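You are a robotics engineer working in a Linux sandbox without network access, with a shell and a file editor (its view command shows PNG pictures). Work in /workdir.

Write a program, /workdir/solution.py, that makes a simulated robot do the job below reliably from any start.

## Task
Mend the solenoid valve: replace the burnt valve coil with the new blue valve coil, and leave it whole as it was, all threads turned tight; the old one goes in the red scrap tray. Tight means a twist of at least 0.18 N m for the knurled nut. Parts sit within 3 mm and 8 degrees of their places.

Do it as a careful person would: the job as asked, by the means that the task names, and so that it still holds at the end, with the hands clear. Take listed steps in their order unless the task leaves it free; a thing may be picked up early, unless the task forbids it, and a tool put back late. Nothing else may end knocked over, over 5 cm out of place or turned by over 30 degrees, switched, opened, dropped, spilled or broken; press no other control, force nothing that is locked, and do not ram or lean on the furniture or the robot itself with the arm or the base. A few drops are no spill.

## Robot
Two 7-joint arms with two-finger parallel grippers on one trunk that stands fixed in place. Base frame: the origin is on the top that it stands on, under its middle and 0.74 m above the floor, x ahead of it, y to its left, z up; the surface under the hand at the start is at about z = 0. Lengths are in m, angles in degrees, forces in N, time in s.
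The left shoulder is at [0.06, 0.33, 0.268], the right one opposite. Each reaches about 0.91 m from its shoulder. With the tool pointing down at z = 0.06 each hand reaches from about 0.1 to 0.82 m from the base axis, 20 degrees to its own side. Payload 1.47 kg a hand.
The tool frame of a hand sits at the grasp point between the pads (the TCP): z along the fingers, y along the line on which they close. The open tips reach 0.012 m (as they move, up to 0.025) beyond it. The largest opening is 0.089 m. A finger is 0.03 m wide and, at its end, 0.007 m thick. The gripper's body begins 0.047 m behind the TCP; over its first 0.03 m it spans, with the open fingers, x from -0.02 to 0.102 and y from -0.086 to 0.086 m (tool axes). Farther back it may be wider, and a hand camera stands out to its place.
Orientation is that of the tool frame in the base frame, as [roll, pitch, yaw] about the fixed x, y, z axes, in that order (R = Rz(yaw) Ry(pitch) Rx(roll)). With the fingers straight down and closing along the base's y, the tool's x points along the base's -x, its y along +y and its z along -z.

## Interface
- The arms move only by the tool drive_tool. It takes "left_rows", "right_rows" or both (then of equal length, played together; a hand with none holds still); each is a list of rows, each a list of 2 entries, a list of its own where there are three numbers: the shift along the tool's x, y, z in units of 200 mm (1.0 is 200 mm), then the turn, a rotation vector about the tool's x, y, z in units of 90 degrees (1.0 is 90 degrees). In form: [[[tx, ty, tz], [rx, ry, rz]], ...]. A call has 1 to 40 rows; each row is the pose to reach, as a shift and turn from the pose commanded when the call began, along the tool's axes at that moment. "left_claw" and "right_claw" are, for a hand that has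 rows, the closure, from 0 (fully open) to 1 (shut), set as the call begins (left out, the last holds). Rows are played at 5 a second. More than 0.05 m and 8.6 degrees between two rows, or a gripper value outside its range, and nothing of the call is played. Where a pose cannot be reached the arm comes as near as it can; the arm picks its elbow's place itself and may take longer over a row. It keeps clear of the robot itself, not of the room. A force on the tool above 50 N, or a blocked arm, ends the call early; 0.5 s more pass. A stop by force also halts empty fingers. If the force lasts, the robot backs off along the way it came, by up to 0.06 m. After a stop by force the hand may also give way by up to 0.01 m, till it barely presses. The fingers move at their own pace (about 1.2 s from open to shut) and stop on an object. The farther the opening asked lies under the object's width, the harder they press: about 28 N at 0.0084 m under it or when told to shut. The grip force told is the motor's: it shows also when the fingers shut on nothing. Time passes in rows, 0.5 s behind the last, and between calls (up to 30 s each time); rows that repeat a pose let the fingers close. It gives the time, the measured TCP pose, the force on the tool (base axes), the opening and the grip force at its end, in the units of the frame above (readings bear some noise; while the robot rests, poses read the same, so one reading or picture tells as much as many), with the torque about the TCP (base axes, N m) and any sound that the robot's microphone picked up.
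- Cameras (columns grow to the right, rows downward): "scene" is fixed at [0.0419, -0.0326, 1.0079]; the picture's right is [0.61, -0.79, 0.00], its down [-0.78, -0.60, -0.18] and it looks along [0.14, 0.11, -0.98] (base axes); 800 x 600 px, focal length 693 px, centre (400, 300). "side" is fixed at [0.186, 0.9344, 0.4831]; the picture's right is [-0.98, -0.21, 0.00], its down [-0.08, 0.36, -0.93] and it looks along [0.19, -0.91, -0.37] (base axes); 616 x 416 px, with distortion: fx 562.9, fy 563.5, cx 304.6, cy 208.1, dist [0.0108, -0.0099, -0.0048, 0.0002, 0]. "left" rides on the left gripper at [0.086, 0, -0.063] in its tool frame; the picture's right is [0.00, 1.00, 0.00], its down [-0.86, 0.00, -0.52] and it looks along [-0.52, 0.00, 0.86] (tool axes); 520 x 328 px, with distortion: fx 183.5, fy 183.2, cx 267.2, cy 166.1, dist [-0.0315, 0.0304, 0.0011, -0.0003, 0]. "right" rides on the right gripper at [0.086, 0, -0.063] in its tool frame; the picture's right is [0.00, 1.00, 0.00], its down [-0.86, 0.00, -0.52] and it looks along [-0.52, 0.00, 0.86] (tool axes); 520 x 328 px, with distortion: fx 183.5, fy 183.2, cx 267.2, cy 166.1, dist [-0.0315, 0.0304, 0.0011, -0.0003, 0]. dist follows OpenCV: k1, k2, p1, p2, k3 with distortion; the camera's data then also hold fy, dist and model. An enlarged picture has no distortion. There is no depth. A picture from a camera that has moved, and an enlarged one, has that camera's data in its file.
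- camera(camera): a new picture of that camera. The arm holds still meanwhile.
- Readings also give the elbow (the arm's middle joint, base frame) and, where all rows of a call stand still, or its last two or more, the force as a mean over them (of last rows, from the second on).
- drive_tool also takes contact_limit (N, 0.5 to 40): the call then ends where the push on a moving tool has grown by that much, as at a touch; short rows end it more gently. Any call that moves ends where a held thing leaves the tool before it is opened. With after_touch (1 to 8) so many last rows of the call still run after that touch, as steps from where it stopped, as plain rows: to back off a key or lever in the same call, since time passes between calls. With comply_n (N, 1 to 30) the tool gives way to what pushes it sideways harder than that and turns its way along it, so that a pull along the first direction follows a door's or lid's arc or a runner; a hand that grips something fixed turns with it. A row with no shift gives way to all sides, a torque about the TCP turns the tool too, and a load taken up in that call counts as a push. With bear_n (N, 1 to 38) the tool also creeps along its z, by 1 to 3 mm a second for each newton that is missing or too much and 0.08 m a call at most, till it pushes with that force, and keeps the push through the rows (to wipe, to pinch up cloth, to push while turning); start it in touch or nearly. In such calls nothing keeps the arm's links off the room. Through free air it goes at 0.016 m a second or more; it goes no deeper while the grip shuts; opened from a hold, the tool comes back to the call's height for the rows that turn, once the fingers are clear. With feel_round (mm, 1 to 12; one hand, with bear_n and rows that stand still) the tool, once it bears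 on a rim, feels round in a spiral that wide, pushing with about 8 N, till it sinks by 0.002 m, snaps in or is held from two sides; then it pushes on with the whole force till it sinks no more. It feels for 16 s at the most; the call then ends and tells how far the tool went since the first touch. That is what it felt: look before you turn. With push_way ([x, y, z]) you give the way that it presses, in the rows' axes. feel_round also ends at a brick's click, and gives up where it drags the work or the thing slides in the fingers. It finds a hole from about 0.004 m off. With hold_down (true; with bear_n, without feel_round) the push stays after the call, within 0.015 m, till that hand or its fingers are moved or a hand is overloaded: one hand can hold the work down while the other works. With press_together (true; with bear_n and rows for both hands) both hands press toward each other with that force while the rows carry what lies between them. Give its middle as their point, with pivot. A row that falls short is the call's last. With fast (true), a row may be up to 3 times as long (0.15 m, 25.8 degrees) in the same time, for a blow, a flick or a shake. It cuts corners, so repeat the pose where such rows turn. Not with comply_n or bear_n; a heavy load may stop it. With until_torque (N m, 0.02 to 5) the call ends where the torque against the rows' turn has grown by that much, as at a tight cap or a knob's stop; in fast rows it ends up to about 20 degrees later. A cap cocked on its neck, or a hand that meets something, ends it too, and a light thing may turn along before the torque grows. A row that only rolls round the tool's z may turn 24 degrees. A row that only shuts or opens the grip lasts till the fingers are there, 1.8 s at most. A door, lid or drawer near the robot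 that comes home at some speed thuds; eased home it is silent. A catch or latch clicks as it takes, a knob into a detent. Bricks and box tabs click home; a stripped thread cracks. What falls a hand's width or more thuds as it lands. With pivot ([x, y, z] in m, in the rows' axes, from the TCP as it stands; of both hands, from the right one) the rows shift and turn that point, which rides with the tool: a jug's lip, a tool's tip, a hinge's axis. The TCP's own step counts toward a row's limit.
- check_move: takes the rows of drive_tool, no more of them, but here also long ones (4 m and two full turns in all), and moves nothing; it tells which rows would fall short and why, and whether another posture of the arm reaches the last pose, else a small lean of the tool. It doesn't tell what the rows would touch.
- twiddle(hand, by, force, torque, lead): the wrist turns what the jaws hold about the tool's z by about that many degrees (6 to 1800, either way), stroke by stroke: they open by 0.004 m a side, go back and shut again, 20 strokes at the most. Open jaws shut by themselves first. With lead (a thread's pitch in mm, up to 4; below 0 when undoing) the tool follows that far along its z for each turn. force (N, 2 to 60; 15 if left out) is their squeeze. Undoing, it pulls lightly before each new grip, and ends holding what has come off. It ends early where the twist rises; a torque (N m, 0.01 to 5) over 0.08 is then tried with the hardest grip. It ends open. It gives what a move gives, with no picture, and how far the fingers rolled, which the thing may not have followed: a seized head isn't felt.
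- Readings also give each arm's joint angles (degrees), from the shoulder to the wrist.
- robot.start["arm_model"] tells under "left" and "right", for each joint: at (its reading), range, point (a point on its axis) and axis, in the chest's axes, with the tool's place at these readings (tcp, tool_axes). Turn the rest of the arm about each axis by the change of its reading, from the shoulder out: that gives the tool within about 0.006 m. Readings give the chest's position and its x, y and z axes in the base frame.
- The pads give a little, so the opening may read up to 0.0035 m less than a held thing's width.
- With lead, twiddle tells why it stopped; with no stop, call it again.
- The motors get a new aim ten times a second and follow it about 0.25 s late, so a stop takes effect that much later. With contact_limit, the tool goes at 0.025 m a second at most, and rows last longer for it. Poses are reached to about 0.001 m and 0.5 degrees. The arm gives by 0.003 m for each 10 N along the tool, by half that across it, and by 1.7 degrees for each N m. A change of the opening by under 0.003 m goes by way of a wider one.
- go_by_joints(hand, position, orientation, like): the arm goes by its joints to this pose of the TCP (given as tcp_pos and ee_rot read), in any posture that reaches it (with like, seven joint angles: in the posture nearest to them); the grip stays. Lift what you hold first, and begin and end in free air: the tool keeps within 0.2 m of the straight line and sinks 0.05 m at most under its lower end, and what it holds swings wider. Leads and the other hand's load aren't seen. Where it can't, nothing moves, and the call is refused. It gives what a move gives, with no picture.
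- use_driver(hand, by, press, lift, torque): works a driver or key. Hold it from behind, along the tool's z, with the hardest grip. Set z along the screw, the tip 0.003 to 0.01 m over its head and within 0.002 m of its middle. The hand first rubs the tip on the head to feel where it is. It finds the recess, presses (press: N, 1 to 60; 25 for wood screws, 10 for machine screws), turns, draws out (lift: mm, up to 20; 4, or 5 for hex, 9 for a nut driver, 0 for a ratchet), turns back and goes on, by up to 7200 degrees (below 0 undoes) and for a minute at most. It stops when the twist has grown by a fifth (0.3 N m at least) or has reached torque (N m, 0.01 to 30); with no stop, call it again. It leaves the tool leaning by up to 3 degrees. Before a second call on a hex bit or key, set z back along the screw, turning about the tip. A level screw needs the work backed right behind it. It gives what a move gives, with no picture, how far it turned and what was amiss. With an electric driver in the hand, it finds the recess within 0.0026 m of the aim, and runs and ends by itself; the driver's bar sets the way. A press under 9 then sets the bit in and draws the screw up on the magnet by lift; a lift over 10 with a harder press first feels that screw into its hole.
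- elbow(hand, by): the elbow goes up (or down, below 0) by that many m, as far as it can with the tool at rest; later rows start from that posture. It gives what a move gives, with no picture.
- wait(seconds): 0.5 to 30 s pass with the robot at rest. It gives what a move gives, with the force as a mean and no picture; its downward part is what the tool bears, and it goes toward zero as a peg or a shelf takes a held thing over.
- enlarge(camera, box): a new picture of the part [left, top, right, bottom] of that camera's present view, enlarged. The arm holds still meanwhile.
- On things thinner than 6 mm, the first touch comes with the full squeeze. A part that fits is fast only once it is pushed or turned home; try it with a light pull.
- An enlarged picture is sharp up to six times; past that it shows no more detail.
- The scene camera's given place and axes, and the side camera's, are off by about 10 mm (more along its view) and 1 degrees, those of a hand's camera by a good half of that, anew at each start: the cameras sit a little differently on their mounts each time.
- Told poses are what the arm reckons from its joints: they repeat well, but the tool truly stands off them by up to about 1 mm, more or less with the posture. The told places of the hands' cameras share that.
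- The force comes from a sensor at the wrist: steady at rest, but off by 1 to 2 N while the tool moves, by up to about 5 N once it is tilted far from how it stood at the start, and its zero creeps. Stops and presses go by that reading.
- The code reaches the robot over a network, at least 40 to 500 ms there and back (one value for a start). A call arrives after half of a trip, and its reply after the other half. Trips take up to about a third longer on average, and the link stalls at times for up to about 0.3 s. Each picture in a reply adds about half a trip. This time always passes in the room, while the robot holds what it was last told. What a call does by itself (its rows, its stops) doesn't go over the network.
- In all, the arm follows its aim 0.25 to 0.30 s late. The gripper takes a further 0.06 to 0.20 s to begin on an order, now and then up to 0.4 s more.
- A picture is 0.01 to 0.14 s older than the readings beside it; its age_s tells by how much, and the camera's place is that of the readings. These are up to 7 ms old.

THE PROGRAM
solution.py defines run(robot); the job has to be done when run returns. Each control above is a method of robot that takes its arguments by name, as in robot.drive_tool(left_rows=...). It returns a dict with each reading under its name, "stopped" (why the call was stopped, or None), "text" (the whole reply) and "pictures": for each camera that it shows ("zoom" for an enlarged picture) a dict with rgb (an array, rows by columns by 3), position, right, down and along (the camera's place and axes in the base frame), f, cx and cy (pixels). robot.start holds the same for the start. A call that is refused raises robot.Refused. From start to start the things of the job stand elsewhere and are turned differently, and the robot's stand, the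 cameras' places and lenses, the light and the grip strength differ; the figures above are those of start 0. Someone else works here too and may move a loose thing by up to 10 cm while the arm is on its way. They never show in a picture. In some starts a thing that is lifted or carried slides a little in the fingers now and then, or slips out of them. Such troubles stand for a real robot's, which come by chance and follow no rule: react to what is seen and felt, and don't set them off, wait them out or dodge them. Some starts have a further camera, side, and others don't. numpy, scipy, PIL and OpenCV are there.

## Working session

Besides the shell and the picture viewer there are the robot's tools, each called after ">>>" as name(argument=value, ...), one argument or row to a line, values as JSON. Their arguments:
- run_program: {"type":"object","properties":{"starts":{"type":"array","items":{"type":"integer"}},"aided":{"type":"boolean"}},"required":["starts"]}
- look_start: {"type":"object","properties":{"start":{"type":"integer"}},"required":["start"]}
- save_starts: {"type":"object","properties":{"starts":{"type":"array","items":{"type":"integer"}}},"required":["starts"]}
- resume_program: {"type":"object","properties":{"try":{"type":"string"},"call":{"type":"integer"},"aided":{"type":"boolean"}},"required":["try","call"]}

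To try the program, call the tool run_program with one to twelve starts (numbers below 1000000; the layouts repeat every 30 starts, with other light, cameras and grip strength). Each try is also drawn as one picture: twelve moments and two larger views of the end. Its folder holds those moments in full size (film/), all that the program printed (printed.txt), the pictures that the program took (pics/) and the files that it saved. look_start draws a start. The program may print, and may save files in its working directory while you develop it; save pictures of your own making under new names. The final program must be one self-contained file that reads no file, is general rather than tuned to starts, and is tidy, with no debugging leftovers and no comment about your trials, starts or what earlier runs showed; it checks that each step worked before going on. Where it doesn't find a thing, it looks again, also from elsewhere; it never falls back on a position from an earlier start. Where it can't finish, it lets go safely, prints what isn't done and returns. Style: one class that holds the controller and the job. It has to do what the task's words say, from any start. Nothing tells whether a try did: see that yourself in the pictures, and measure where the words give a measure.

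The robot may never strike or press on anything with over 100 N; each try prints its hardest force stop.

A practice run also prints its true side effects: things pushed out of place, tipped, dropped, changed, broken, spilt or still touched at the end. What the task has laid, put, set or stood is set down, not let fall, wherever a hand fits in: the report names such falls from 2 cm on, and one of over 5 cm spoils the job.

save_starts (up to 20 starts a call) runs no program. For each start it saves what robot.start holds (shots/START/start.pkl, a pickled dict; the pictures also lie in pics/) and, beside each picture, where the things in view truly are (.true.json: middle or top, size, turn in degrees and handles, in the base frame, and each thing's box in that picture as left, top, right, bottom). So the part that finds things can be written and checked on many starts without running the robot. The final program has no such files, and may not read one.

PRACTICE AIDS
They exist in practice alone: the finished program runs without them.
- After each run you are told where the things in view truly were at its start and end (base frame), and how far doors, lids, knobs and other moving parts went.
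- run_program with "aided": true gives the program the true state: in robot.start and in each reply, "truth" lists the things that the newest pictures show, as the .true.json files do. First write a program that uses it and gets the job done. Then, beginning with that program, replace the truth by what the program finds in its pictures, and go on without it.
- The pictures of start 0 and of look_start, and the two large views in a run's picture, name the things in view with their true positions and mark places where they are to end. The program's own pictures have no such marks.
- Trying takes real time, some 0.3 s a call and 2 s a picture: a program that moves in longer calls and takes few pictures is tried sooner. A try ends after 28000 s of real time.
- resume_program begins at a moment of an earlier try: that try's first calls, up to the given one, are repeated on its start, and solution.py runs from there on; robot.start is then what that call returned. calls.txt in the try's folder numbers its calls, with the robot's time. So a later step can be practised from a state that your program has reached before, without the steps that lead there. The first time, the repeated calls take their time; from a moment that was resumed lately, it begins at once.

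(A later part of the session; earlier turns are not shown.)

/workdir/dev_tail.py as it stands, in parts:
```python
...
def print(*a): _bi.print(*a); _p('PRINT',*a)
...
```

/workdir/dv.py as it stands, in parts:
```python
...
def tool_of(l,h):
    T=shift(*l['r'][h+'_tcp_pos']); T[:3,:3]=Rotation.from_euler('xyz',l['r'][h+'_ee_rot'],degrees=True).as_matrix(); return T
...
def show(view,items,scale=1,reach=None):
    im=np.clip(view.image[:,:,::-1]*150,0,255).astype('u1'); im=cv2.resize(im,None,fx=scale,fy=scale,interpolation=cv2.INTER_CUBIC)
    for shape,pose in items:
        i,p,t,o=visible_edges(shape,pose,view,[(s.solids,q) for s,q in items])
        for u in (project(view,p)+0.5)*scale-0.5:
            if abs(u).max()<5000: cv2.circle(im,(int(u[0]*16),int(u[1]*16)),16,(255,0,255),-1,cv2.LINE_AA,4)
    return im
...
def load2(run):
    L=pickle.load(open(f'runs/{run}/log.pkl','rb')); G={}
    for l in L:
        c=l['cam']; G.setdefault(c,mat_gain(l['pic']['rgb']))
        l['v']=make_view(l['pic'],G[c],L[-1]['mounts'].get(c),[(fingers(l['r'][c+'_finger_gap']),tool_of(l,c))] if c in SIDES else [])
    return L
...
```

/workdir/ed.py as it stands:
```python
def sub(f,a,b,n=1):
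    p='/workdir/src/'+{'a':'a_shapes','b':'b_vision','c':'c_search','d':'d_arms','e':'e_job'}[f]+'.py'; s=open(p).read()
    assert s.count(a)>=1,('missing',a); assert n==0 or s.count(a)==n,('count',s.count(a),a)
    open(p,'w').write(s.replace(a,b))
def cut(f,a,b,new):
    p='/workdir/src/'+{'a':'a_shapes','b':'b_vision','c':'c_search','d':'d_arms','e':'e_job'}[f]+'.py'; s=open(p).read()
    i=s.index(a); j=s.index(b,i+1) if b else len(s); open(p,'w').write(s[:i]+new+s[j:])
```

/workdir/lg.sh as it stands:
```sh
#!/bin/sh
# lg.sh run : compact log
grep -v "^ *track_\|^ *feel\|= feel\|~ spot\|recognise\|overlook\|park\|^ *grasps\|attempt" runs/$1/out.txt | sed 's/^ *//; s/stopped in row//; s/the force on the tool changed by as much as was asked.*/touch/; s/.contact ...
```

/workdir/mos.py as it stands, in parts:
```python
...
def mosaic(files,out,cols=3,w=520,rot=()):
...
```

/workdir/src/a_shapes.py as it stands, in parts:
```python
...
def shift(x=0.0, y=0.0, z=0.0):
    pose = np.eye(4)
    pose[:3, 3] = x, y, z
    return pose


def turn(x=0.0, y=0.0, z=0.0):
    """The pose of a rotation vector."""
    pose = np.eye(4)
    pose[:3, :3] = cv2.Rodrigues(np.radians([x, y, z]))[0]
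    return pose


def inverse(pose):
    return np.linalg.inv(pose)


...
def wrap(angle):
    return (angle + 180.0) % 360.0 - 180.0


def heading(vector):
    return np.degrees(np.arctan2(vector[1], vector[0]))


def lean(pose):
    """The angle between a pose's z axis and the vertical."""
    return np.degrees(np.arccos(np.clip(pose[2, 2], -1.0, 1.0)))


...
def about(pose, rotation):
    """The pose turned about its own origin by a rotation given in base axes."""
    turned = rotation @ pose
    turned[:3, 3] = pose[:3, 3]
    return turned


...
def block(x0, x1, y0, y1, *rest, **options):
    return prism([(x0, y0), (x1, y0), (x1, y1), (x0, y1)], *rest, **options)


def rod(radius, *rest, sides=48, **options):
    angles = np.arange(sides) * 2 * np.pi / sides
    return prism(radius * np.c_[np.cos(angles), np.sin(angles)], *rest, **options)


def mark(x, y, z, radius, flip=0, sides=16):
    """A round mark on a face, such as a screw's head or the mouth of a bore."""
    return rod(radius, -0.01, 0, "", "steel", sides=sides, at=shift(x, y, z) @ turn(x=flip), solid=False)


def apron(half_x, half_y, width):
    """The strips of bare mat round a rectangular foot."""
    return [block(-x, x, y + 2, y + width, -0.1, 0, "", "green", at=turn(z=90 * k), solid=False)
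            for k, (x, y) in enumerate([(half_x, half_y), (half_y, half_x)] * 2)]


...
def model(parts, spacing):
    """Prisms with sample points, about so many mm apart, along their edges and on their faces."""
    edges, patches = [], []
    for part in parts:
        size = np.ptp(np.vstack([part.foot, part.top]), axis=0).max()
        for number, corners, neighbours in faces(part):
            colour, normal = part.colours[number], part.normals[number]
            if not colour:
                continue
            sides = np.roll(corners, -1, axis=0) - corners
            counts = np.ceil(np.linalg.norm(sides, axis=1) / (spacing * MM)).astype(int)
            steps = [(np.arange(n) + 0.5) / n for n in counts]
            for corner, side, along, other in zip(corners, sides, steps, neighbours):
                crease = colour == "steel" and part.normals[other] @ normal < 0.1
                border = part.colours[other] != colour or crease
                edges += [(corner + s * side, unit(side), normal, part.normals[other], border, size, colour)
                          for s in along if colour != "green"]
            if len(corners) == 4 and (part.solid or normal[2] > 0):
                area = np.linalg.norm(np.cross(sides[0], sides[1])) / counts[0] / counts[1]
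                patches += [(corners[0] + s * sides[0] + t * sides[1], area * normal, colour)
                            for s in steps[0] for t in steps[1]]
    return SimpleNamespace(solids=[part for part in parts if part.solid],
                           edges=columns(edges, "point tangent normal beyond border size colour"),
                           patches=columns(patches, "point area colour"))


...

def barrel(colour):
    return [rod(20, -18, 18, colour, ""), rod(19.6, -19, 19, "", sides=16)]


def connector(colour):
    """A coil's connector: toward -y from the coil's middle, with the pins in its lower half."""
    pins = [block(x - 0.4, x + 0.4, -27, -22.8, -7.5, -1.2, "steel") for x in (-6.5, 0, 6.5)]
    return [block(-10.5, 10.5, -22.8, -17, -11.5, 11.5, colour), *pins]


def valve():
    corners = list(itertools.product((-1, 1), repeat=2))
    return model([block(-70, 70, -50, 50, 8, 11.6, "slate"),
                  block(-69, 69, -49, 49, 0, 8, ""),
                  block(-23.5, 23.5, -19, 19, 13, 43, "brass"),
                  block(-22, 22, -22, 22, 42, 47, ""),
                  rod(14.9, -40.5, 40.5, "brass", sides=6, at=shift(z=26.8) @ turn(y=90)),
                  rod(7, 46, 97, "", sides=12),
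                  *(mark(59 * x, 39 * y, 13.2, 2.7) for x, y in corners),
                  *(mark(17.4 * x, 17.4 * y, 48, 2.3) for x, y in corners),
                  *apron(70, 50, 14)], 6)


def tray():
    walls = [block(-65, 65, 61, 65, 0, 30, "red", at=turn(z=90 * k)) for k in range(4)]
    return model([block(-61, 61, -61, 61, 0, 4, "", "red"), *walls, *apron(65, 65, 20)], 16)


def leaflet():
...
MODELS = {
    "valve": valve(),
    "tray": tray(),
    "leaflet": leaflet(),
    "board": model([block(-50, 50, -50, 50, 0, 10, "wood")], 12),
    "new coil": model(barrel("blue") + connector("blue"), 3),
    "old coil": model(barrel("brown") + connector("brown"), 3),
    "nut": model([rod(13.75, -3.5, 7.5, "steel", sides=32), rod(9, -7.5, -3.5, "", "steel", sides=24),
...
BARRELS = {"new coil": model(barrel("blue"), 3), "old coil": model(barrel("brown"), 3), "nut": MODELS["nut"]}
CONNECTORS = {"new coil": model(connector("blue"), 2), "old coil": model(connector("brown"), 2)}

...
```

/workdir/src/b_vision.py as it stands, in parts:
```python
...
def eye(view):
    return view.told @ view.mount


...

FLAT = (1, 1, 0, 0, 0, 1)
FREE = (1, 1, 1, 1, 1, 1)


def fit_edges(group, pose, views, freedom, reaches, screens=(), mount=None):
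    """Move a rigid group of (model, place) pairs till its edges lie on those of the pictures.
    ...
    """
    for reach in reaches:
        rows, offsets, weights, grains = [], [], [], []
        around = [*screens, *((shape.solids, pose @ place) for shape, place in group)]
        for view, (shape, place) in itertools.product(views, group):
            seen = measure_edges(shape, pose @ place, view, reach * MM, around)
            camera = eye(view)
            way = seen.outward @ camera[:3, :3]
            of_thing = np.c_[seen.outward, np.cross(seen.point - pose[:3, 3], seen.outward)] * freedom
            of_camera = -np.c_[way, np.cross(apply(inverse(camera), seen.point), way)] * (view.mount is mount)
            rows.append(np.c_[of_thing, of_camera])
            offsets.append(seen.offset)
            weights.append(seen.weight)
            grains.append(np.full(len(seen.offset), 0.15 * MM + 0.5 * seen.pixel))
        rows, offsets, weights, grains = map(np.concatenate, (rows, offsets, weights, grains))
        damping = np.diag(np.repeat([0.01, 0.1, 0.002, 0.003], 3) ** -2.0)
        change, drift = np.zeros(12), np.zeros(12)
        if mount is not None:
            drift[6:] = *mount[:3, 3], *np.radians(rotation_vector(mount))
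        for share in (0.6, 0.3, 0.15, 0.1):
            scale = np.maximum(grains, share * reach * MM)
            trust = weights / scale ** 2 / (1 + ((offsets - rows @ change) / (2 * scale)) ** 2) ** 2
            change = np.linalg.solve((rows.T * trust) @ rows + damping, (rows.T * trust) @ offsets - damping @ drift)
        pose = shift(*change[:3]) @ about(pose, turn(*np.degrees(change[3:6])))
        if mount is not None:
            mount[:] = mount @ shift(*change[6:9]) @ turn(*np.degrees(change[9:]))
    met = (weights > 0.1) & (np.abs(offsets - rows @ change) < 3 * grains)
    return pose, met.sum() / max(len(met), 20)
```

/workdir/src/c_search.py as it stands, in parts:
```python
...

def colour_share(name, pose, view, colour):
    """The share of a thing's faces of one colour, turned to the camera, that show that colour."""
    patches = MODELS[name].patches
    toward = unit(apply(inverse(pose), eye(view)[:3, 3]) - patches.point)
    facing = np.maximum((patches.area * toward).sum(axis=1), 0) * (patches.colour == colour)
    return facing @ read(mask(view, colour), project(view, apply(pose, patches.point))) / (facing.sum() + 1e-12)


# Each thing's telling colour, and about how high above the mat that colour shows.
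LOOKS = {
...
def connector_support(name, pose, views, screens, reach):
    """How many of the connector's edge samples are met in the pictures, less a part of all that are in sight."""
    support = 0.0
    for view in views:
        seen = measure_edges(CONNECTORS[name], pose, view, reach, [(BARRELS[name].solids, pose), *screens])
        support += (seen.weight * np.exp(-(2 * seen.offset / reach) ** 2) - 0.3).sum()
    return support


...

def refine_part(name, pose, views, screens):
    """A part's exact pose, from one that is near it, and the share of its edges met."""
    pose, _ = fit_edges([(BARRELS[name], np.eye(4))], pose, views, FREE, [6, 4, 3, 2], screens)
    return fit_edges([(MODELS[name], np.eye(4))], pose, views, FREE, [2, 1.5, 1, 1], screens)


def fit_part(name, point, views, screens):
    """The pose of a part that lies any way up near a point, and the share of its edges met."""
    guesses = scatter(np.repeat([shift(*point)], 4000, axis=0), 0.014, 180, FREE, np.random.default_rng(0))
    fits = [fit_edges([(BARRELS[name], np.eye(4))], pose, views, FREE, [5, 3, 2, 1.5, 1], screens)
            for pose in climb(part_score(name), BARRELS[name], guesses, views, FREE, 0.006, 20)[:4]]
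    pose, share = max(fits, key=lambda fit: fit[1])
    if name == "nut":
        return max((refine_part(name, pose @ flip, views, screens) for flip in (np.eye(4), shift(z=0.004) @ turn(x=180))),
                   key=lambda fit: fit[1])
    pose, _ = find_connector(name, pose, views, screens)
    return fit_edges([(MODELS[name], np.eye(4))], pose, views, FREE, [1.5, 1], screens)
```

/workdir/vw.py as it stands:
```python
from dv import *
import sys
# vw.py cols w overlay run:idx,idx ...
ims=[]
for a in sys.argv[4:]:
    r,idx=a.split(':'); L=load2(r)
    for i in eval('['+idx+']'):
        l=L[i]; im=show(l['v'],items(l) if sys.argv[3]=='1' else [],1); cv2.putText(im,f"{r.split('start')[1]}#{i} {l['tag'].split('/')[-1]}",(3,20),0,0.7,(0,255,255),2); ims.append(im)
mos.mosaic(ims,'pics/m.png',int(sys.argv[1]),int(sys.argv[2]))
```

```bash
cd /workdir && python3 - <<'E'
from ed import *
cut('a','def barrel(colour):','def tray():','''def barrel(colour):
    """A coil without its connector: the coloured wrap, the end caps and the bore."""
    return [rod(19.8, -17.9, 17.9, colour, ""), rod(19.2, -19, 19, "cap"),
            mark(0, 0, 19.05, 7.5, sides=32), mark(0, 0, -19.05, 7.5, flip=180, sides=32)]


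def connector():
    """A coil's connector: toward -y from the coil's middle, with the pins in its lower half."""
    pins = [block(x - 0.4, x + 0.4, -27.6, -22.9, -7.1, -1.2, "steel") for x in (-6, 0, 6)]
    return [block(-10.6, 10.6, -22.9, -15, -11.2, 10.1, "steel"), *pins]


def valve():
    corners = list(itertools.product((-1, 1), repeat=2))
    return model([block(-70, 70, -50, 50, 7.2, 11.2, "slate"),
                  block(-69, 69, -49, 49, 0, 8, ""),
                  block(-24.3, 24.3, -17.75, 17.75, 11, 44.5, "brass"),
                  block(-22, 22, -22, 22, 42, 47, ""),
                  rod(15, -40.4, 40.4, "brass", sides=6, at=shift(z=26.7) @ turn(y=90)),
                  rod(13, 46, 50, "", "steel", sides=6),
                  rod(7, 49, 88, "steel", sides=24),
                  rod(4.65, 86, 97.8, "steel", sides=24),
                  *(mark(59 * x, 39 * y, 13, 2.65) for x, y in corners),
                  *(mark(17.2 * x, 17.3 * y, 48, 2.35) for x, y in corners),
                  *apron(70, 50, 14)], 6)


''')
sub('a','model(barrel("blue") + connector("blue"), 3)','model(barrel("blue") + connector(), 3)')
sub('a','model(barrel("brown") + connector("brown"), 3)','model(barrel("brown") + connector(), 3)')
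sub('a','CONNECTORS = {"new coil": model(connector("blue"), 2), "old coil": model(connector("brown"), 2)}','CONNECTOR = model(connector(), 2)')
sub('c','CONNECTORS[name]','CONNECTOR')
sub('a','if len(corners) == 4 and (part.solid or normal[2] > 0):','if len(corners) == 4 and colour != "cap" and (part.solid or normal[2] > 0):')
cut('c','def colour_share','# Each thing\'s telling','')
E
./lg.sh 011_start33 | sed -n '/fit_new_coil/,$p' | head -90; python3 vw.py 3 520 1 011_start33:37,38,41 011_start58:38,39,42
```

```text
fit_new_coil
fetch new coil
choose_hand (0.3743,0.462,0.08) (0.3892,0.1748,0.14)
= choose_hand None left
find new coil
> l {c0.0} t280 <349.4 -53.9 86.8 y0.4 l0.2v> F [0.0, 0.3, 0.2] Tz 0.0 g88.8
inspect new coil [374.3 462.   20. ]
> go_by l  t282 <349.5 -54.4 170.4 y0.4 l0.3v> F [-0.1, 0.4, 0.2] Tz 0.0 g88.8 q [52, 6, 2, 120, 0, 54, 53]
> go_by l  t284 <412.4 474.8 170.4 y20.0 l0.1v> F [-0.4, 0.4, 0.2] Tz 0.0 g88.8 q [-22, -13, 0, 141, 0, 52, -2]
> go_by l  t286 <411.5 475.8 110.0 y20.0 l0.1v> F [-0.3, 0.1, 0.3] Tz 0.01 g88.8 q [-22, -6, -1, 145, 0, 41, -2]
> go_by l  t290 <336.5 475.7 109.4 y160.3 l0.1v> F [-0.3, 0.3, 0.5] Tz 0.0 g88.8 q [-29, -20, 1, 158, 1, 42, 132] #34
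> go_by l  t296 <381.3 423.0 110.0 y-80.1 l0.2v> F [-0.1, 0.5, 0.3] Tz 0.0 g88.8 q [-16, -15, 0, 154, -1, 41, -96] #35
~ fit_part new coil (<381.2 453.0 20.1 y75.4 l0.2>,0.9208) TRUE [385, 451, 19] y75 t0 #36
= inspect <381.2 453.0 20.1 y75.4 l0.2> 
grip new coil <381.2 453.0 20.1 y75.4 l0.2> .
= grasps (<381.2 453.0 33.1 y-14.6 l0.2v>,<381.2 452.9 33.1 y-14.6 l0.2v>,<381.2 453.0 33.1 y0.4 l0.2v>,..124) 
> go_by l  t300 <381.1 452.7 82.3 y-14.7 l0.3v> F [-0.2, 0.2, -0.2] Tz 0.01 g88.8 q [-24, -9, 4, 154, 1, 35, -36]
> l {c0.39} t301 <381.1 452.6 82.9 y-14.6 l0.3v> F [0.1, 0.3, 0.1] Tz 0.0 g54.0
~ fe new coil (<381.6 452.9 20.1 y75.4 l0.2>,0.9793) TRUE [385, 451, 19] y75 t0 #37
> l {6.0} t304 <381.4 452.8 32.8 y-14.6 l0.4v> F [0.0, 0.1, 0.4] Tz 0.01 g54.0
> l {c1.0} t305 <381.3 452.8 32.8 y-14.6 l0.4v> F [-0.2, 0.4, 0.3] Tz 0.01 g40.0
= grip None in_hand <0.1 -0.1 12.7 y-90.0 l0.3v> pitch 0.3
lift
> l  t307 <381.2 452.7 63.2 y-14.6 l0.4v> F [-0.3, 0.0, -1.1] Tz 0.0 g40.0
slide_on 0.069 0.0006
hold_over_stem
> go_by l  t308 <380.7 453.0 170.1 y-14.6 l0.4v> F [-0.1, 0.2, -1.4] Tz 0.0 g40.0 q [-24, -21, 2, 148, 1, 53, -37]
> go_by l  t311 <388.9 174.6 169.7 y-171.8 l0.4v> F [-0.2, 0.2, -1.7] Tz 0.0 g40.0 q [24, -16, 1, 143, 0, 53, -147]
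> go_by l  t312 <388.9 175.4 148.7 y-171.6 l0.4v> F [-0.2, 0.1, -1.3] Tz 0.0 g40.0 q [24, -14, 1, 145, 0, 49, -147]
~ refine_part new coil (<390.8 176.4 128.4 y-86.9 l0.7>,0.8357) TRUE [384, 175, 133] y-86 t2 #38
= track_held None in_hand <-2.1 0.6 20.3 y-84.7 l1.1v> pitch 0.6
~ fe valve (<389.0 174.8 0.1 y-81.8 l0.1>,0.4863) TRUE [389, 174, 49] y-82 t0 #39 #40
~ fe valve (<389.0 174.9 -0.3 y-81.8 l0.1>,0.9518) TRUE [389, 174, 49] y-82 t0
> l  t313 <387.5 173.4 139.9 y-166.6 l1.1v> F [0.0, 0.2, -1.4] Tz 0.0 g40.0
~ refine_part new coil (<389.8 174.8 118.9 y-82.3 l0.7>,0.831) TRUE [382, 172, 124] y-81 t2 #41
= track_held None in_hand <-2.8 0.5 20.9 y-84.3 l1.2v> pitch 0.0
~ fe valve (<389.1 174.8 -0.3 y-81.9 l0.1>,0.5) TRUE [389, 174, 49] y-82 t0 #42 #43
~ fe valve (<389.0 174.9 -0.4 y-81.8 l0.1>,0.937) TRUE [389, 174, 49] y-82 t0
> l  t315 <386.5 172.9 140.8 y-166.1 l0.8v> F [0.2, 0.3, -1.5] Tz 0.0 g40.0
~ refine_part new coil (<388.6 174.5 119.8 y-81.7 l0.5>,0.8417) TRUE [381, 172, 125] y-80 t2 #44
= track_held None in_hand <-2.4 0.8 21.0 y-84.4 l1.3v> pitch 0.2
~ fe valve (<389.3 174.9 -0.4 y-81.8 l0.1>,0.5084) TRUE [389, 174, 49] y-82 t0 #45 #46
~ fe valve (<389.2 174.9 -0.1 y-81.8 l0.1>,0.9395) TRUE [389, 174, 49] y-82 t0
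= hold_over_stem 0 
> l  t316 <387.1 173.4 140.3 y-166.1 l1.5v> F [0.1, 0.4, -1.3] Tz 0.0 g40.0
> l {3.0} t320 <387.4 173.0 120.5 y-166.1 l1.5v> F [0.6, 0.1, 0.0] Tz 0.0 g40.0 STOP  16: touch
> l {3.0} t321 <387.9 173.3 120.0 y-166.1 l1.4v> F [1.1, 0.1, 0.0] Tz 0.0 g40.0 STOP  3: touch
> l  t322 <387.3 173.1 122.0 y-166.0 l1.4v> F [3.4, 1.1, -2.4] Tz 0.0 g40.0
~ refine_part new coil (<389.9 174.6 100.6 y-81.8 l0.2>,0.8451) TRUE [382, 172, 106] y-80 t2 #47
= track_held None in_hand <-2.9 0.3 21.4 y-84.2 l1.4v> pitch -0.0
> l  t323 <387.3 173.1 122.1 y-166.0 l1.4v> F [3.3, 1.3, -2.4] Tz 0.0 g40.0
> l {3.0} t324 <387.2 173.7 121.2 y-166.1 l1.4v> F [1.2, 0.1, -1.4] Tz 0.0 g40.0 STOP  3: touch
> l {3.0} t325 <387.2 173.6 121.1 y-166.1 l1.3v> F [1.6, -0.2, -0.8] Tz 0.0 g40.0 STOP  3: touch
> l  t326 <387.1 173.3 121.9 y-166.0 l1.4v> F [2.8, 1.2, -2.2] Tz 0.0 g40.0
~ refine_part new coil (<390.1 175.2 100.2 y-83.4 l0.2>,0.8794) TRUE [382, 172, 106] y-80 t2 #48
= track_held None in_hand <-3.4 0.6 21.7 y-82.6 l1.5v> pitch -0.1
> l  t327 <386.8 173.1 122.2 y-164.6 l1.7v> F [4.2, 0.0, -2.6] Tz -0.01 g40.0
> l {3.0} t328 <386.7 173.4 121.5 y-164.6 l1.8v> F [0.9, 0.7, -1.8] Tz 0.0 g40.0 STOP  4: touch
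> l  t329 <386.7 173.3 123.6 y-164.4 l1.4v> F [3.8, 1.2, -3.0] Tz 0.0 g40.0
~ refine_part new coil (<389.3 175.2 102.3 y-79.9 l0.4>,0.8571) TRUE [382, 172, 108] y-79 t3 #49
= track_held None in_hand <-2.9 0.7 21.3 y-84.5 l1.2v> pitch -0.1
> l  t330 <386.7 173.4 124.2 y-166.3 l1.2v> F [3.4, 1.3, -2.0] Tz 0.0 g40.0
> l {3.0} t332 <386.7 173.6 122.3 y-166.2 l1.3v> F [2.7, -0.5, -1.4] Tz -0.01 g40.0 STOP  4: touch
> l {3.0} t333 <386.7 173.5 121.1 y-166.2 l1.3v> F [4.0, 0.7, -2.5] Tz 0.0 g40.0 STOP  4: touch
> l {3.0} t334 <386.8 173.9 121.4 y-166.6 l1.2v> F [3.6, 1.4, -0.7] Tz 0.01 g40.0 STOP  3: touch
> l  t335 <386.3 174.1 122.7 y-166.6 l1.2v> F [4.1, 0.4, -2.9] Tz 0.0 g40.0
~ refine_part new coil (<389.4 175.7 100.8 y-82.8 l0.5>,0.8182) TRUE [381, 173, 107] y-81 t2 #50
= track_held None in_hand <-3.4 0.4 21.9 y-83.8 l1.5v> pitch -0.3
> l  t336 <385.6 173.6 123.4 y-165.5 l1.6v> F [4.7, 1.2, -2.6] Tz 0.0 g40.0
> l {3.0} t337 <385.5 173.5 123.9 y-165.4 l1.7v> F [2.7, 2.1, -0.3] Tz 0.01 g40.0 STOP  2: touch
> l  t338 <385.3 173.5 125.0 y-165.4 l1.6v> F [4.2, 0.9, -2.6] Tz 0.0 g40.0
~ refine_part new coil (<388.6 175.3 103.4 y-82.7 l0.3>,0.8811) TRUE [381, 173, 109] y-80 t3 #51
= track_held None in_hand <-3.5 0.3 21.6 y-82.7 l1.4v> pitch -0.2
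> l  t339 <385.5 172.7 125.6 y-164.7 l1.6v> F [4.3, 2.3, -2.0] Tz 0.01 g40.0
> l {3.0} t340 <385.5 172.4 123.9 y-164.8 l1.5v> F [4.2, 1.3, -2.5] Tz 0.0 g40.0 STOP  4: touch
> l {3.0} t341 <385.5 172.3 123.1 y-164.2 l1.4v> F [3.6, 0.8, -1.9] Tz 0.0 g40.0 STOP  3: touch
> l  t342 <385.2 172.5 124.2 y-164.2 l1.4v> F [4.7, 0.9, -3.1] Tz 0.01 g40.0
~ refine_part new coil (<388.3 174.3 102.7 y-81.6 l0.2>,0.8531) TRUE [380, 171, 108] y-78 t3 #52
= track_held None in_hand <-3.5 0.4 21.5 y-82.6 l1.3v> pitch 0.0
> l  t343 <385.3 172.6 124.4 y-164.6 l1.1v> F [3.0, 1.8, -2.1] Tz 0.01 g40.0
> l {3.0} t345 <385.7 172.6 120.9 y-164.7 l1.1v> F [0.5, 0.4, -1.0] Tz 0.0 g40.0 STOP  5: touch
> l {3.0} t346 <386.2 172.6 120.5 y-164.7 l1.1v> F [0.3, 0.3, -1.2] Tz 0.0 g40.0 STOP  3: touch
> l  t347 <385.7 172.1 121.8 y-164.6 l1.2v> F [1.3, 1.7, -2.2] Tz 0.0 g40.0
~ refine_part new coil (<388.6 173.9 100.1 y-82.2 l0.4>,0.8252) TRUE [381, 171, 106] y-79 t2 #53
= track_held None in_hand <-3.4 0.5 21.7 y-82.4 l1.3v> pitch -0.1
> l  t348 <387.1 172.1 122.6 y-164.2 l1.5v> F [-0.3, 0.0, -1.4] Tz 0.0 g40.0
> l {3.0} t352 <387.8 173.6 97.2 y-164.2 l1.5v> F [0.5, 0.3, -1.6] Tz 0.0 g40.0 STOP  20: touch
> l {3.0} t353 <387.8 173.6 96.8 y-164.2 l1.5v> F [0.2, 0.6, -1.5] Tz -0.01 g40.0 STOP  3: touch
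> l  t354 <387.8 173.4 99.1 y-164.1 l1.5v> F [1.7, 2.3, -2.1] Tz -0.01 g40.0
~ refine_part new coil (<390.3 175.3 78.2 y-81.7 l0.4>,0.8652) TRUE [383, 172, 83] y-78 t3 #54
```

View /workdir/pics/m.png

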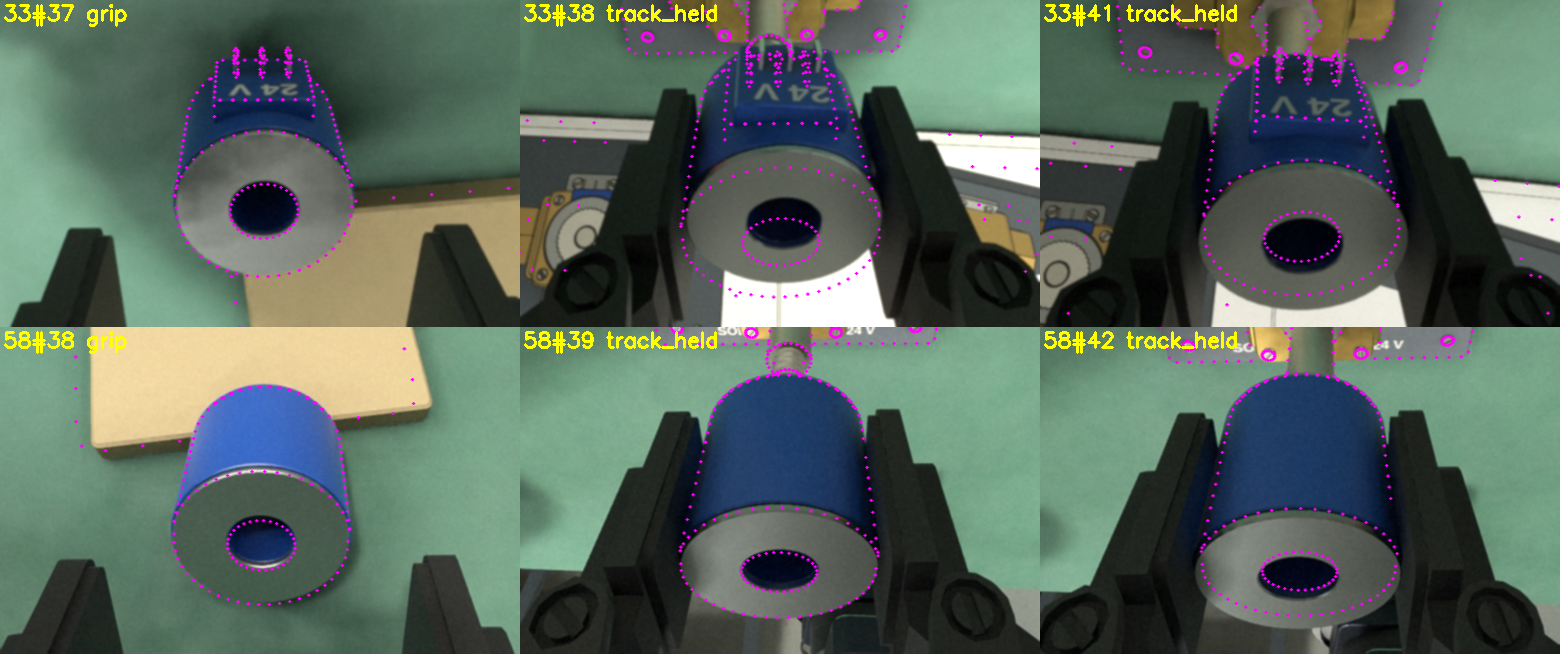

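```bash
cd /workdir && cat > t4.py <<'E'
from dv import *
import sys
def truepose(t): return shift(*t['centre'])@turn(z=t['yaw'])@shift(y=.0035)
ims=[]
for r in ['010_start27']+[f'011_start{s}' for s in(30,31,33,39,48,58)]:
    L=load2(r); n=0
    for i,l in enumerate(L):
        if l['tag'].endswith('track_held') and l['held']==sys.argv[1]:
            n+=1
            if n>4: continue
            name=l['held']; T=tool_of(l,l['cam']); g=T@l['in_hand']
            P,q=refine_part(name,g,[l['v']],[])
            t=l['T']['blue valve coil' if name!='nut' else 'knurled nut']; tp=truepose(t) if name!='nut' else shift(*t['centre'])
            print(r,i,'err(tool)',(P[:3,3]-tp[:3,3])@T[:3,:3]*1000,'yaw %.1f'%wrap(heading(P[:3,0])-t['yaw']),'lean %.1f'%lean(P),t.get('tilt'),'q %.2f'%q,'inhand',(inverse(T)@P)[:3,3]*1000)
            if n==1: ims.append(show(l['v'],[(MODELS[name],P)]))
mos.mosaic(ims[:6],'pics/m.png',3,520)
E
python3 t4.py "new coil"; python3 t4.py nut
```

```text
010_start27 81 err(tool) [-0.55 -0.29 -0.59] yaw -0.6 lean 0.8 0 q 0.91 inhand [-1.92  0.03 13.61]
010_start27 84 err(tool) [ 0.04  0.09 -0.13] yaw -0.4 lean 0.2 1 q 0.89 inhand [-2.02  0.42 13.55]
011_start30 58 err(tool) [ 1.11 -0.97 -0.25] yaw 0.5 lean 0.5 0 q 0.85 inhand [-0.37 -0.51 13.35]
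011_start30 61 err(tool) [ 0.52 -0.3  -0.78] yaw -0.3 lean 3.4 3 q 0.91 inhand [-0.87 -0.7  14.67]
011_start30 64 err(tool) [ 0.32 -0.54 -0.04] yaw -0.8 lean 1.0 1 q 0.96 inhand [-0.76 -0.53 14.25]
011_start30 67 err(tool) [ 0.89 -1.13  0.04] yaw -0.6 lean 0.9 1 q 0.93 inhand [-0.65 -0.34 14.91]
011_start31 60 err(tool) [ 0.49  0.3  -1.37] yaw 0.8 lean 0.8 0 q 0.93 inhand [ 0.4   0.21 14.43]
011_start31 63 err(tool) [ 0.63  0.14 -1.17] yaw 7.8 lean 2.2 2 q 0.73 inhand [ 0.1  -0.03 14.45]
011_start31 66 err(tool) [ 0.34  0.43 -0.73] yaw 0.8 lean 1.5 1 q 0.95 inhand [ 0.3   0.04 14.48]
011_start31 67 err(tool) [ 0.06  0.33 -0.86] yaw 0.4 lean 1.6 1 q 0.94 inhand [ 0.25  0.08 14.34]
011_start33 38 err(tool) [ 0.12  0.69 -0.39] yaw 0.4 lean 2.3 2 q 0.92 inhand [ 1.48  0.66 15.31]
011_start33 41 err(tool) [-0.58  1.35 -0.8 ] yaw 0.3 lean 1.9 2 q 0.91 inhand [ 1.42  0.74 15.12]
011_start33 44 err(tool) [-0.28  0.94 -0.51] yaw -0.2 lean 2.5 2 q 0.90 inhand [ 1.78  0.93 15.3 ]
011_start33 47 err(tool) [-0.38  0.93 -0.73] yaw -12.5 lean 2.7 2 q 0.78 inhand [ 1.49  0.51 15.27]
011_start39 49 err(tool) [ 0.26  0.49 -0.13] yaw 0.1 lean 0.3 0 q 0.94 inhand [ 0.76  0.72 13.17]
011_start39 52 err(tool) [ 0.04  0.37 -0.1 ] yaw -0.1 lean 1.6 1 q 0.93 inhand [ 0.43  0.02 13.8 ]
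011_start39 55 err(tool) [ 0.05  0.05 -0.05] yaw 0.1 lean 2.7 2 q 0.92 inhand [ 0.97  0.44 13.63]
011_start39 58 err(tool) [ 0.42  0.21 -0.14] yaw 0.3 lean 2.3 2 q 0.94 inhand [ 1.13  0.33 13.75]
011_start48 50 err(tool) [ 0.23 -0.12  0.21] yaw -0.4 lean 0.6 0 q 0.93 inhand [ 0.7   0.28 13.41]
011_start48 53 err(tool) [-0.19 -0.48 -0.77] yaw 0.2 lean 3.1 3 q 0.90 inhand [ 0.39  0.48 13.91]
011_start48 56 err(tool) [ 0.79 -0.3  -0.32] yaw 0.1 lean 0.6 1 q 0.89 inhand [ 0.81  0.09 13.38]
011_start58 39 err(tool) [ 0.79  1.09 -0.25] yaw 6.1 lean 1.2 1 q 0.87 inhand [-0.06  0.72 13.04]
011_start58 42 err(tool) [ 0.43  0.75 -0.27] yaw 4.6 lean 2.2 2 q 0.88 inhand [-0.14  0.76 12.93]
011_start58 45 err(tool) [ 0.13  1.28 -0.65] yaw -5.9 lean 3.3 3 q 0.95 inhand [-0.32  0.85 12.77]
011_start58 48 err(tool) [ 0.86  0.58 -0.75] yaw 2.1 lean 2.4 2 q 0.93 inhand [-0.44  1.05 12.53]
010_start27 101 err(tool) [-0.03  0.83  1.45] yaw 59.2 lean 0.7 1 q 0.99 inhand [-0.32  1.04 22.36]
010_start27 104 err(tool) [-0.7   0.85  0.97] yaw 63.5 lean 0.3 0 q 1.00 inhand [-0.34  0.87 21.87]
011_start31 97 err(tool) [-0.52 -0.42  0.16] yaw 95.8 lean 0.8 1 q 0.99 inhand [-2.21 -0.17 20.67]
011_start31 100 err(tool) [-0.24 -0.21 -0.07] yaw 94.9 lean 1.1 0 q 0.95 inhand [-1.58 -0.4  20.42]
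011_start33 211 err(tool) [-0.57 -1.11  0.96] yaw 81.1 lean 1.0 1 q 0.97 inhand [-0.56 -0.9  21.66]
011_start33 214 err(tool) [ 0.91 -1.36 -0.05] yaw 76.5 lean 0.8 0 q 0.99 inhand [ 0.41 -1.01 21.17]
011_start39 144 err(tool) [-0.49  0.1   1.1 ] yaw -56.4 lean 1.4 0 q 0.96 inhand [-0.9   0.22 21.7 ]
011_start39 147 err(tool) [-0.76  0.62  0.86] yaw -54.0 lean 0.1 1 q 0.99 inhand [-0.38  0.06 21.25]
011_start48 65 err(tool) [-1.62  0.02  0.55] yaw -101.8 lean 0.2 1 q 1.00 inhand [-1.08 -0.4  20.95]
011_start48 68 err(tool) [-1.09 -0.19  0.68] yaw -103.0 lean 0.8 1 q 1.00 inhand [-0.93 -0.79 21.28]
011_start58 158 err(tool) [-0.92  0.44  0.18] yaw 82.8 lean 1.8 1 q 0.99 inhand [-1.17  0.34 20.48]
011_start58 161 err(tool) [-0.62  0.33  0.41] yaw 92.0 lean 0.2 1 q 1.00 inhand [-0.88  0.67 20.2 ]
```

```bash
cd /workdir && python3 - <<'E'
from ed import *
sub('b','of_thing = np.c_[seen.outward, np.cross(seen.point - pose[:3, 3], seen.outward)] * freedom','of_thing = np.c_[seen.outward, np.cross(seen.point - pose[:3, 3], seen.outward) @ pose[:3, :3]] * freedom')
sub('b','pose = shift(*change[:3]) @ about(pose, turn(*np.degrees(change[3:6])))','pose = shift(*change[:3]) @ pose @ turn(*np.degrees(change[3:6]))')
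sub('b','''FLAT = (1, 1, 0, 0, 0, 1)
FREE = (1, 1, 1, 1, 1, 1)
''','''# Which shifts along the base's axes, and which turns about its own, a thing is free to make.
FREE = (1, 1, 1, 1, 1, 1)
FLAT = (1, 1, 0, 0, 0, 1)
ROUND = (1, 1, 1, 1, 1, 0)
SPIN = (0, 0, 0, 0, 0, 1)
''')
cut('c','def refine_part','def fit_part','''def refine_part(name, pose, views, screens):
    """A part's exact pose, from one that is near it, and the share of its edges met."""
    pose, share = fit_edges([(BARRELS[name], np.eye(4))], pose, views, ROUND, [6, 4, 3, 2, 1.5, 1, 1], screens)
    if name != "nut":
        screens = [(BARRELS[name].solids, pose), *screens]
        pose, _ = fit_edges([(CONNECTOR, np.eye(4))], pose, views, SPIN, [2, 1.5, 1], screens)
    return pose, share


''')
E
python3 t4.py "new coil"; ./lg.sh 011_start30 | grep -v "^> go_by" | sed -n '/fit_nut/,$p' | cut -c1-150 | head -70
```

```text
010_start27 81 err(tool) [-0.54 -0.29 -0.6 ] yaw 1.2 lean 0.8 0 q 0.90 inhand [-1.91  0.02 13.6 ]
010_start27 84 err(tool) [ 0.03  0.09 -0.13] yaw -0.7 lean 0.2 1 q 0.89 inhand [-2.02  0.42 13.55]
011_start30 58 err(tool) [ 1.3  -0.98 -0.35] yaw -0.7 lean 0.5 0 q 0.83 inhand [-0.18 -0.52 13.24]
011_start30 61 err(tool) [ 0.64 -0.31 -0.85] yaw -0.4 lean 3.5 3 q 0.84 inhand [-0.75 -0.71 14.6 ]
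011_start30 64 err(tool) [ 0.38 -0.53 -0.07] yaw -0.7 lean 1.2 1 q 0.91 inhand [-0.7  -0.51 14.22]
011_start30 67 err(tool) [ 1.01 -1.14 -0.03] yaw -0.6 lean 1.0 1 q 0.89 inhand [-0.52 -0.35 14.85]
011_start31 60 err(tool) [ 0.65  0.2  -1.44] yaw 0.2 lean 0.7 0 q 0.94 inhand [ 0.55  0.11 14.36]
011_start31 63 err(tool) [ 0.71  0.11 -1.24] yaw 0.9 lean 2.3 2 q 0.92 inhand [ 0.18 -0.06 14.37]
011_start31 66 err(tool) [ 0.44  0.36 -0.79] yaw 0.7 lean 1.6 1 q 0.93 inhand [ 0.4  -0.03 14.42]
011_start31 67 err(tool) [ 0.17  0.3  -0.93] yaw 0.9 lean 1.8 1 q 0.93 inhand [ 0.37  0.04 14.27]
011_start33 38 err(tool) [ 0.27  0.7  -0.48] yaw 0.4 lean 2.3 2 q 0.87 inhand [ 1.63  0.67 15.22]
011_start33 41 err(tool) [-0.51  1.35 -0.85] yaw 0.3 lean 1.9 2 q 0.87 inhand [ 1.48  0.74 15.07]
011_start33 44 err(tool) [-0.25  0.94 -0.53] yaw -0.2 lean 2.6 2 q 0.85 inhand [ 1.81  0.93 15.27]
011_start33 47 err(tool) [-0.39  0.93 -0.71] yaw -0.0 lean 2.6 2 q 0.83 inhand [ 1.47  0.51 15.29]
011_start39 49 err(tool) [ 0.3   0.5  -0.15] yaw 0.1 lean 0.4 0 q 0.89 inhand [ 0.8   0.73 13.16]
011_start39 52 err(tool) [ 0.19  0.38 -0.19] yaw 0.0 lean 1.8 1 q 0.86 inhand [ 0.58  0.02 13.7 ]
011_start39 55 err(tool) [ 0.06  0.03 -0.06] yaw -0.0 lean 3.0 2 q 0.91 inhand [ 0.98  0.42 13.61]
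011_start39 58 err(tool) [ 0.45  0.2  -0.15] yaw 0.3 lean 2.5 2 q 0.89 inhand [ 1.17  0.32 13.73]
011_start48 50 err(tool) [ 0.39 -0.12  0.12] yaw -0.4 lean 0.7 0 q 0.91 inhand [ 0.86  0.28 13.32]
011_start48 53 err(tool) [-0.06 -0.48 -0.85] yaw 0.3 lean 3.2 3 q 0.91 inhand [ 0.53  0.48 13.83]
011_start48 56 err(tool) [ 0.98 -0.3  -0.41] yaw 0.1 lean 0.6 1 q 0.89 inhand [ 0.99  0.09 13.29]
011_start58 39 err(tool) [ 0.75  1.1  -0.22] yaw 1.1 lean 1.2 1 q 0.92 inhand [-0.11  0.73 13.07]
011_start58 42 err(tool) [ 0.42  0.77 -0.26] yaw 2.1 lean 2.2 2 q 0.92 inhand [-0.15  0.77 12.94]
011_start58 45 err(tool) [ 0.11  1.28 -0.65] yaw -1.0 lean 3.3 3 q 0.94 inhand [-0.33  0.85 12.78]
011_start58 48 err(tool) [ 0.87  0.57 -0.75] yaw 5.9 lean 2.4 2 q 0.94 inhand [-0.44  1.04 12.52]
fit_nut
fetch nut
choose_hand (0.3203,0.0764,0.08) (0.1821,0.07871,0.14)
= choose_hand None left
find nut
inspect nut [320.3  76.4   8.1]
~ fit_part nut (<320.0 76.1 8.2 y19.4 l0.5>,0.9722) TRUE [321, 77, 8] y-110 t0 #79
= inspect <320.0 76.1 8.2 y19.4 l0.5> 
grip nut <320.0 76.1 8.2 y19.4 l0.5> .
= grasps (<319.9 76.3 28.7 y-55.6 l0.5v>,<319.9 76.3 28.7 y-70.6 l0.5v>,<319.9 76.3 28.7 y-40.6 l0.5v>,..93) 
> l {c0.53} t565 <319.8 76.7 78.8 y-55.7 l0.4v> F [-0.1, 0.8, -0.3] Tz 0.0 g40.8
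~ fe nut (<320.0 76.2 8.2 y19.4 l0.5>,0) TRUE [259, 25, 8] y-108 t0 #80
PRINT fit_nut: the nut has been moved
> wait l {'seconds': 1.0} t567 <319.8 76.7 78.8 y-55.7 l0.4v> F [-0.1, 0.8, -0.2] Tz 0.01 g40.8 q [46, -5, -1, 150, 0, 34, -12]
retreat
> l  t570 <320.2 77.1 149.6 y-55.6 l0.4v> F [-0.2, 0.8, -0.5] Tz 0.0 g40.8
fit_nut
fetch nut
choose_hand (0.32,0.07614,0.08) (0.1821,0.07871,0.14)
= choose_hand None left
find nut
> l {c0.0} t572 <320.0 77.0 150.1 y-55.7 l0.4v> F [-0.1, 1.2, -0.4] Tz 0.0 g88.7
inspect nut [320.   76.1   8.2]
~ fit_part nut (<319.7 47.4 93.2 y146.6 l55.7v>,0.7) TRUE [259, 25, 8] y-108 t0 #83
= inspect <319.7 47.4 93.2 y146.6 l55.7v> 
grip nut <319.7 47.4 93.2 y146.6 l55.7v> .
= grasps (<311.6 41.7 111.1 y-158.5 l28.7v>,<304.8 39.5 104.8 y19.7 l55.3v>,<309.9 46.7 111.2 y-163.9 l28.5v>,..45) 
> l {c0.53} t592 <292.2 27.9 155.0 y-158.4 l28.6v> F [-0.7, 0.4, -0.4] Tz -0.05 g40.8
~ fe nut (<317.4 48.2 93.2 y146.6 l55.7v>,0.3214) TRUE [259, 25, 8] y-108 t0 #84
PRINT fit_nut: the nut has been moved
> wait l {'seconds': 1.0} t594 <292.2 27.9 155.0 y-158.4 l28.6v> F [-0.8, 0.5, -0.3] Tz -0.06 g40.8 q [64, -7, 2, 139, -33, 58, -72]
retreat
fit_nut
fetch nut
choose_hand (0.3197,0.04737,0.08) (0.1821,0.07871,0.14)
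= choose_hand None left
find nut
> l {c0.0} t596 <292.2 27.9 155.0 y-158.4 l28.6v> F [-0.8, 0.6, -0.6] Tz -0.06 g88.7
inspect nut [319.7  47.4  93.2]
~ fit_part nut (<297.4 46.2 147.6 y147.8 l46.1>,0.6) TRUE [259, 25, 8] y-108 t0 #87
= inspect <297.4 46.2 147.6 y147.8 l46.1> 
grip nut <297.4 46.2 147.6 y147.8 l46.1> .
= grasps (<312.0 48.1 161.8 y-167.2 l46.1v>,<312.0 48.1 161.8 y177.8 l46.1v>,<312.0 48.1 161.8 y-152.2 l46.1v>,..61) 
> l {c0.53} t617 <347.8 53.1 196.5 y-167.4 l46.0v> F [0.4, 0.9, -0.9] Tz 0.1 g41.1
~ fe nut (<295.2 45.7 147.6 y147.8 l46.1>,0.2927) TRUE [259, 25, 8] y-108 t0 #88
PRINT fit_nut: the nut has been moved
> wait l {'seconds': 1.0} t618 <347.8 53.0 196.5 y-167.4 l46.0v> F [0.4, 0.8, -0.8] Tz 0.1 g41.1 q [25, 18, 4, 105, 24, 97, -144]
retreat
fit_nut
fetch nut
choose_hand (0.2974,0.04624,0.08) (0.1821,0.07871,0.14)
= choose_hand None left
find nut
> l {c0.0} t620 <347.9 53.0 196.4 y-167.4 l46.0v> F [0.4, 0.8, -0.9] Tz 0.09 g88.4
inspect nut [297.4  46.2 147.6]
~ fit_part nut (<280.4 5.2 186.7 y-10.9 l47.6v>,0.5869) TRUE [259, 25, 8] y-108 t0 #91
= inspect <280.4 5.2 186.7 y-10.9 l47.6v> 
grip nut <280.4 5.2 186.7 y-10.9 l47.6v> .
= grasps (<270.7 5.1 204.8 y-174.1 l28.1v>,<271.8 0.0 204.6 y-166.6 l29.1v>,<271.2 10.2 204.3 y178.3 l30.9v>,..57) 
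> l {c0.53} t638 <246.9 4.8 248.5 y-174.1 l28.0v> F [-0.1, 0.7, -0.7] Tz -0.04 g41.7
~ fe nut (<279.5 4.3 186.7 y-10.9 l47.6v>,0.3333) TRUE [259, 25, 8] y-108 t0 #92
PRINT fit_nut: the nut has been moved
> wait l {'seconds': 1.0} t640 <246.9 4.8 248.5 y-174.1 l28.0v> F [-0.2, 0.8, -0.8] Tz -0.05 g41.7 q [73, -26, 1, 143, -31, 59, -85]
retreat
fit_nut
fetch nut
choose_hand (0.2804,0.00516,0.08) (0.1821,0.07871,0.14)
= choose_hand None left
find nut
> l {c0.0} t642 <246.9 4.8 248.5 y-174.1 l28.0v> F [-0.4, 0.7, -0.7] Tz -0.04 g88.7
```

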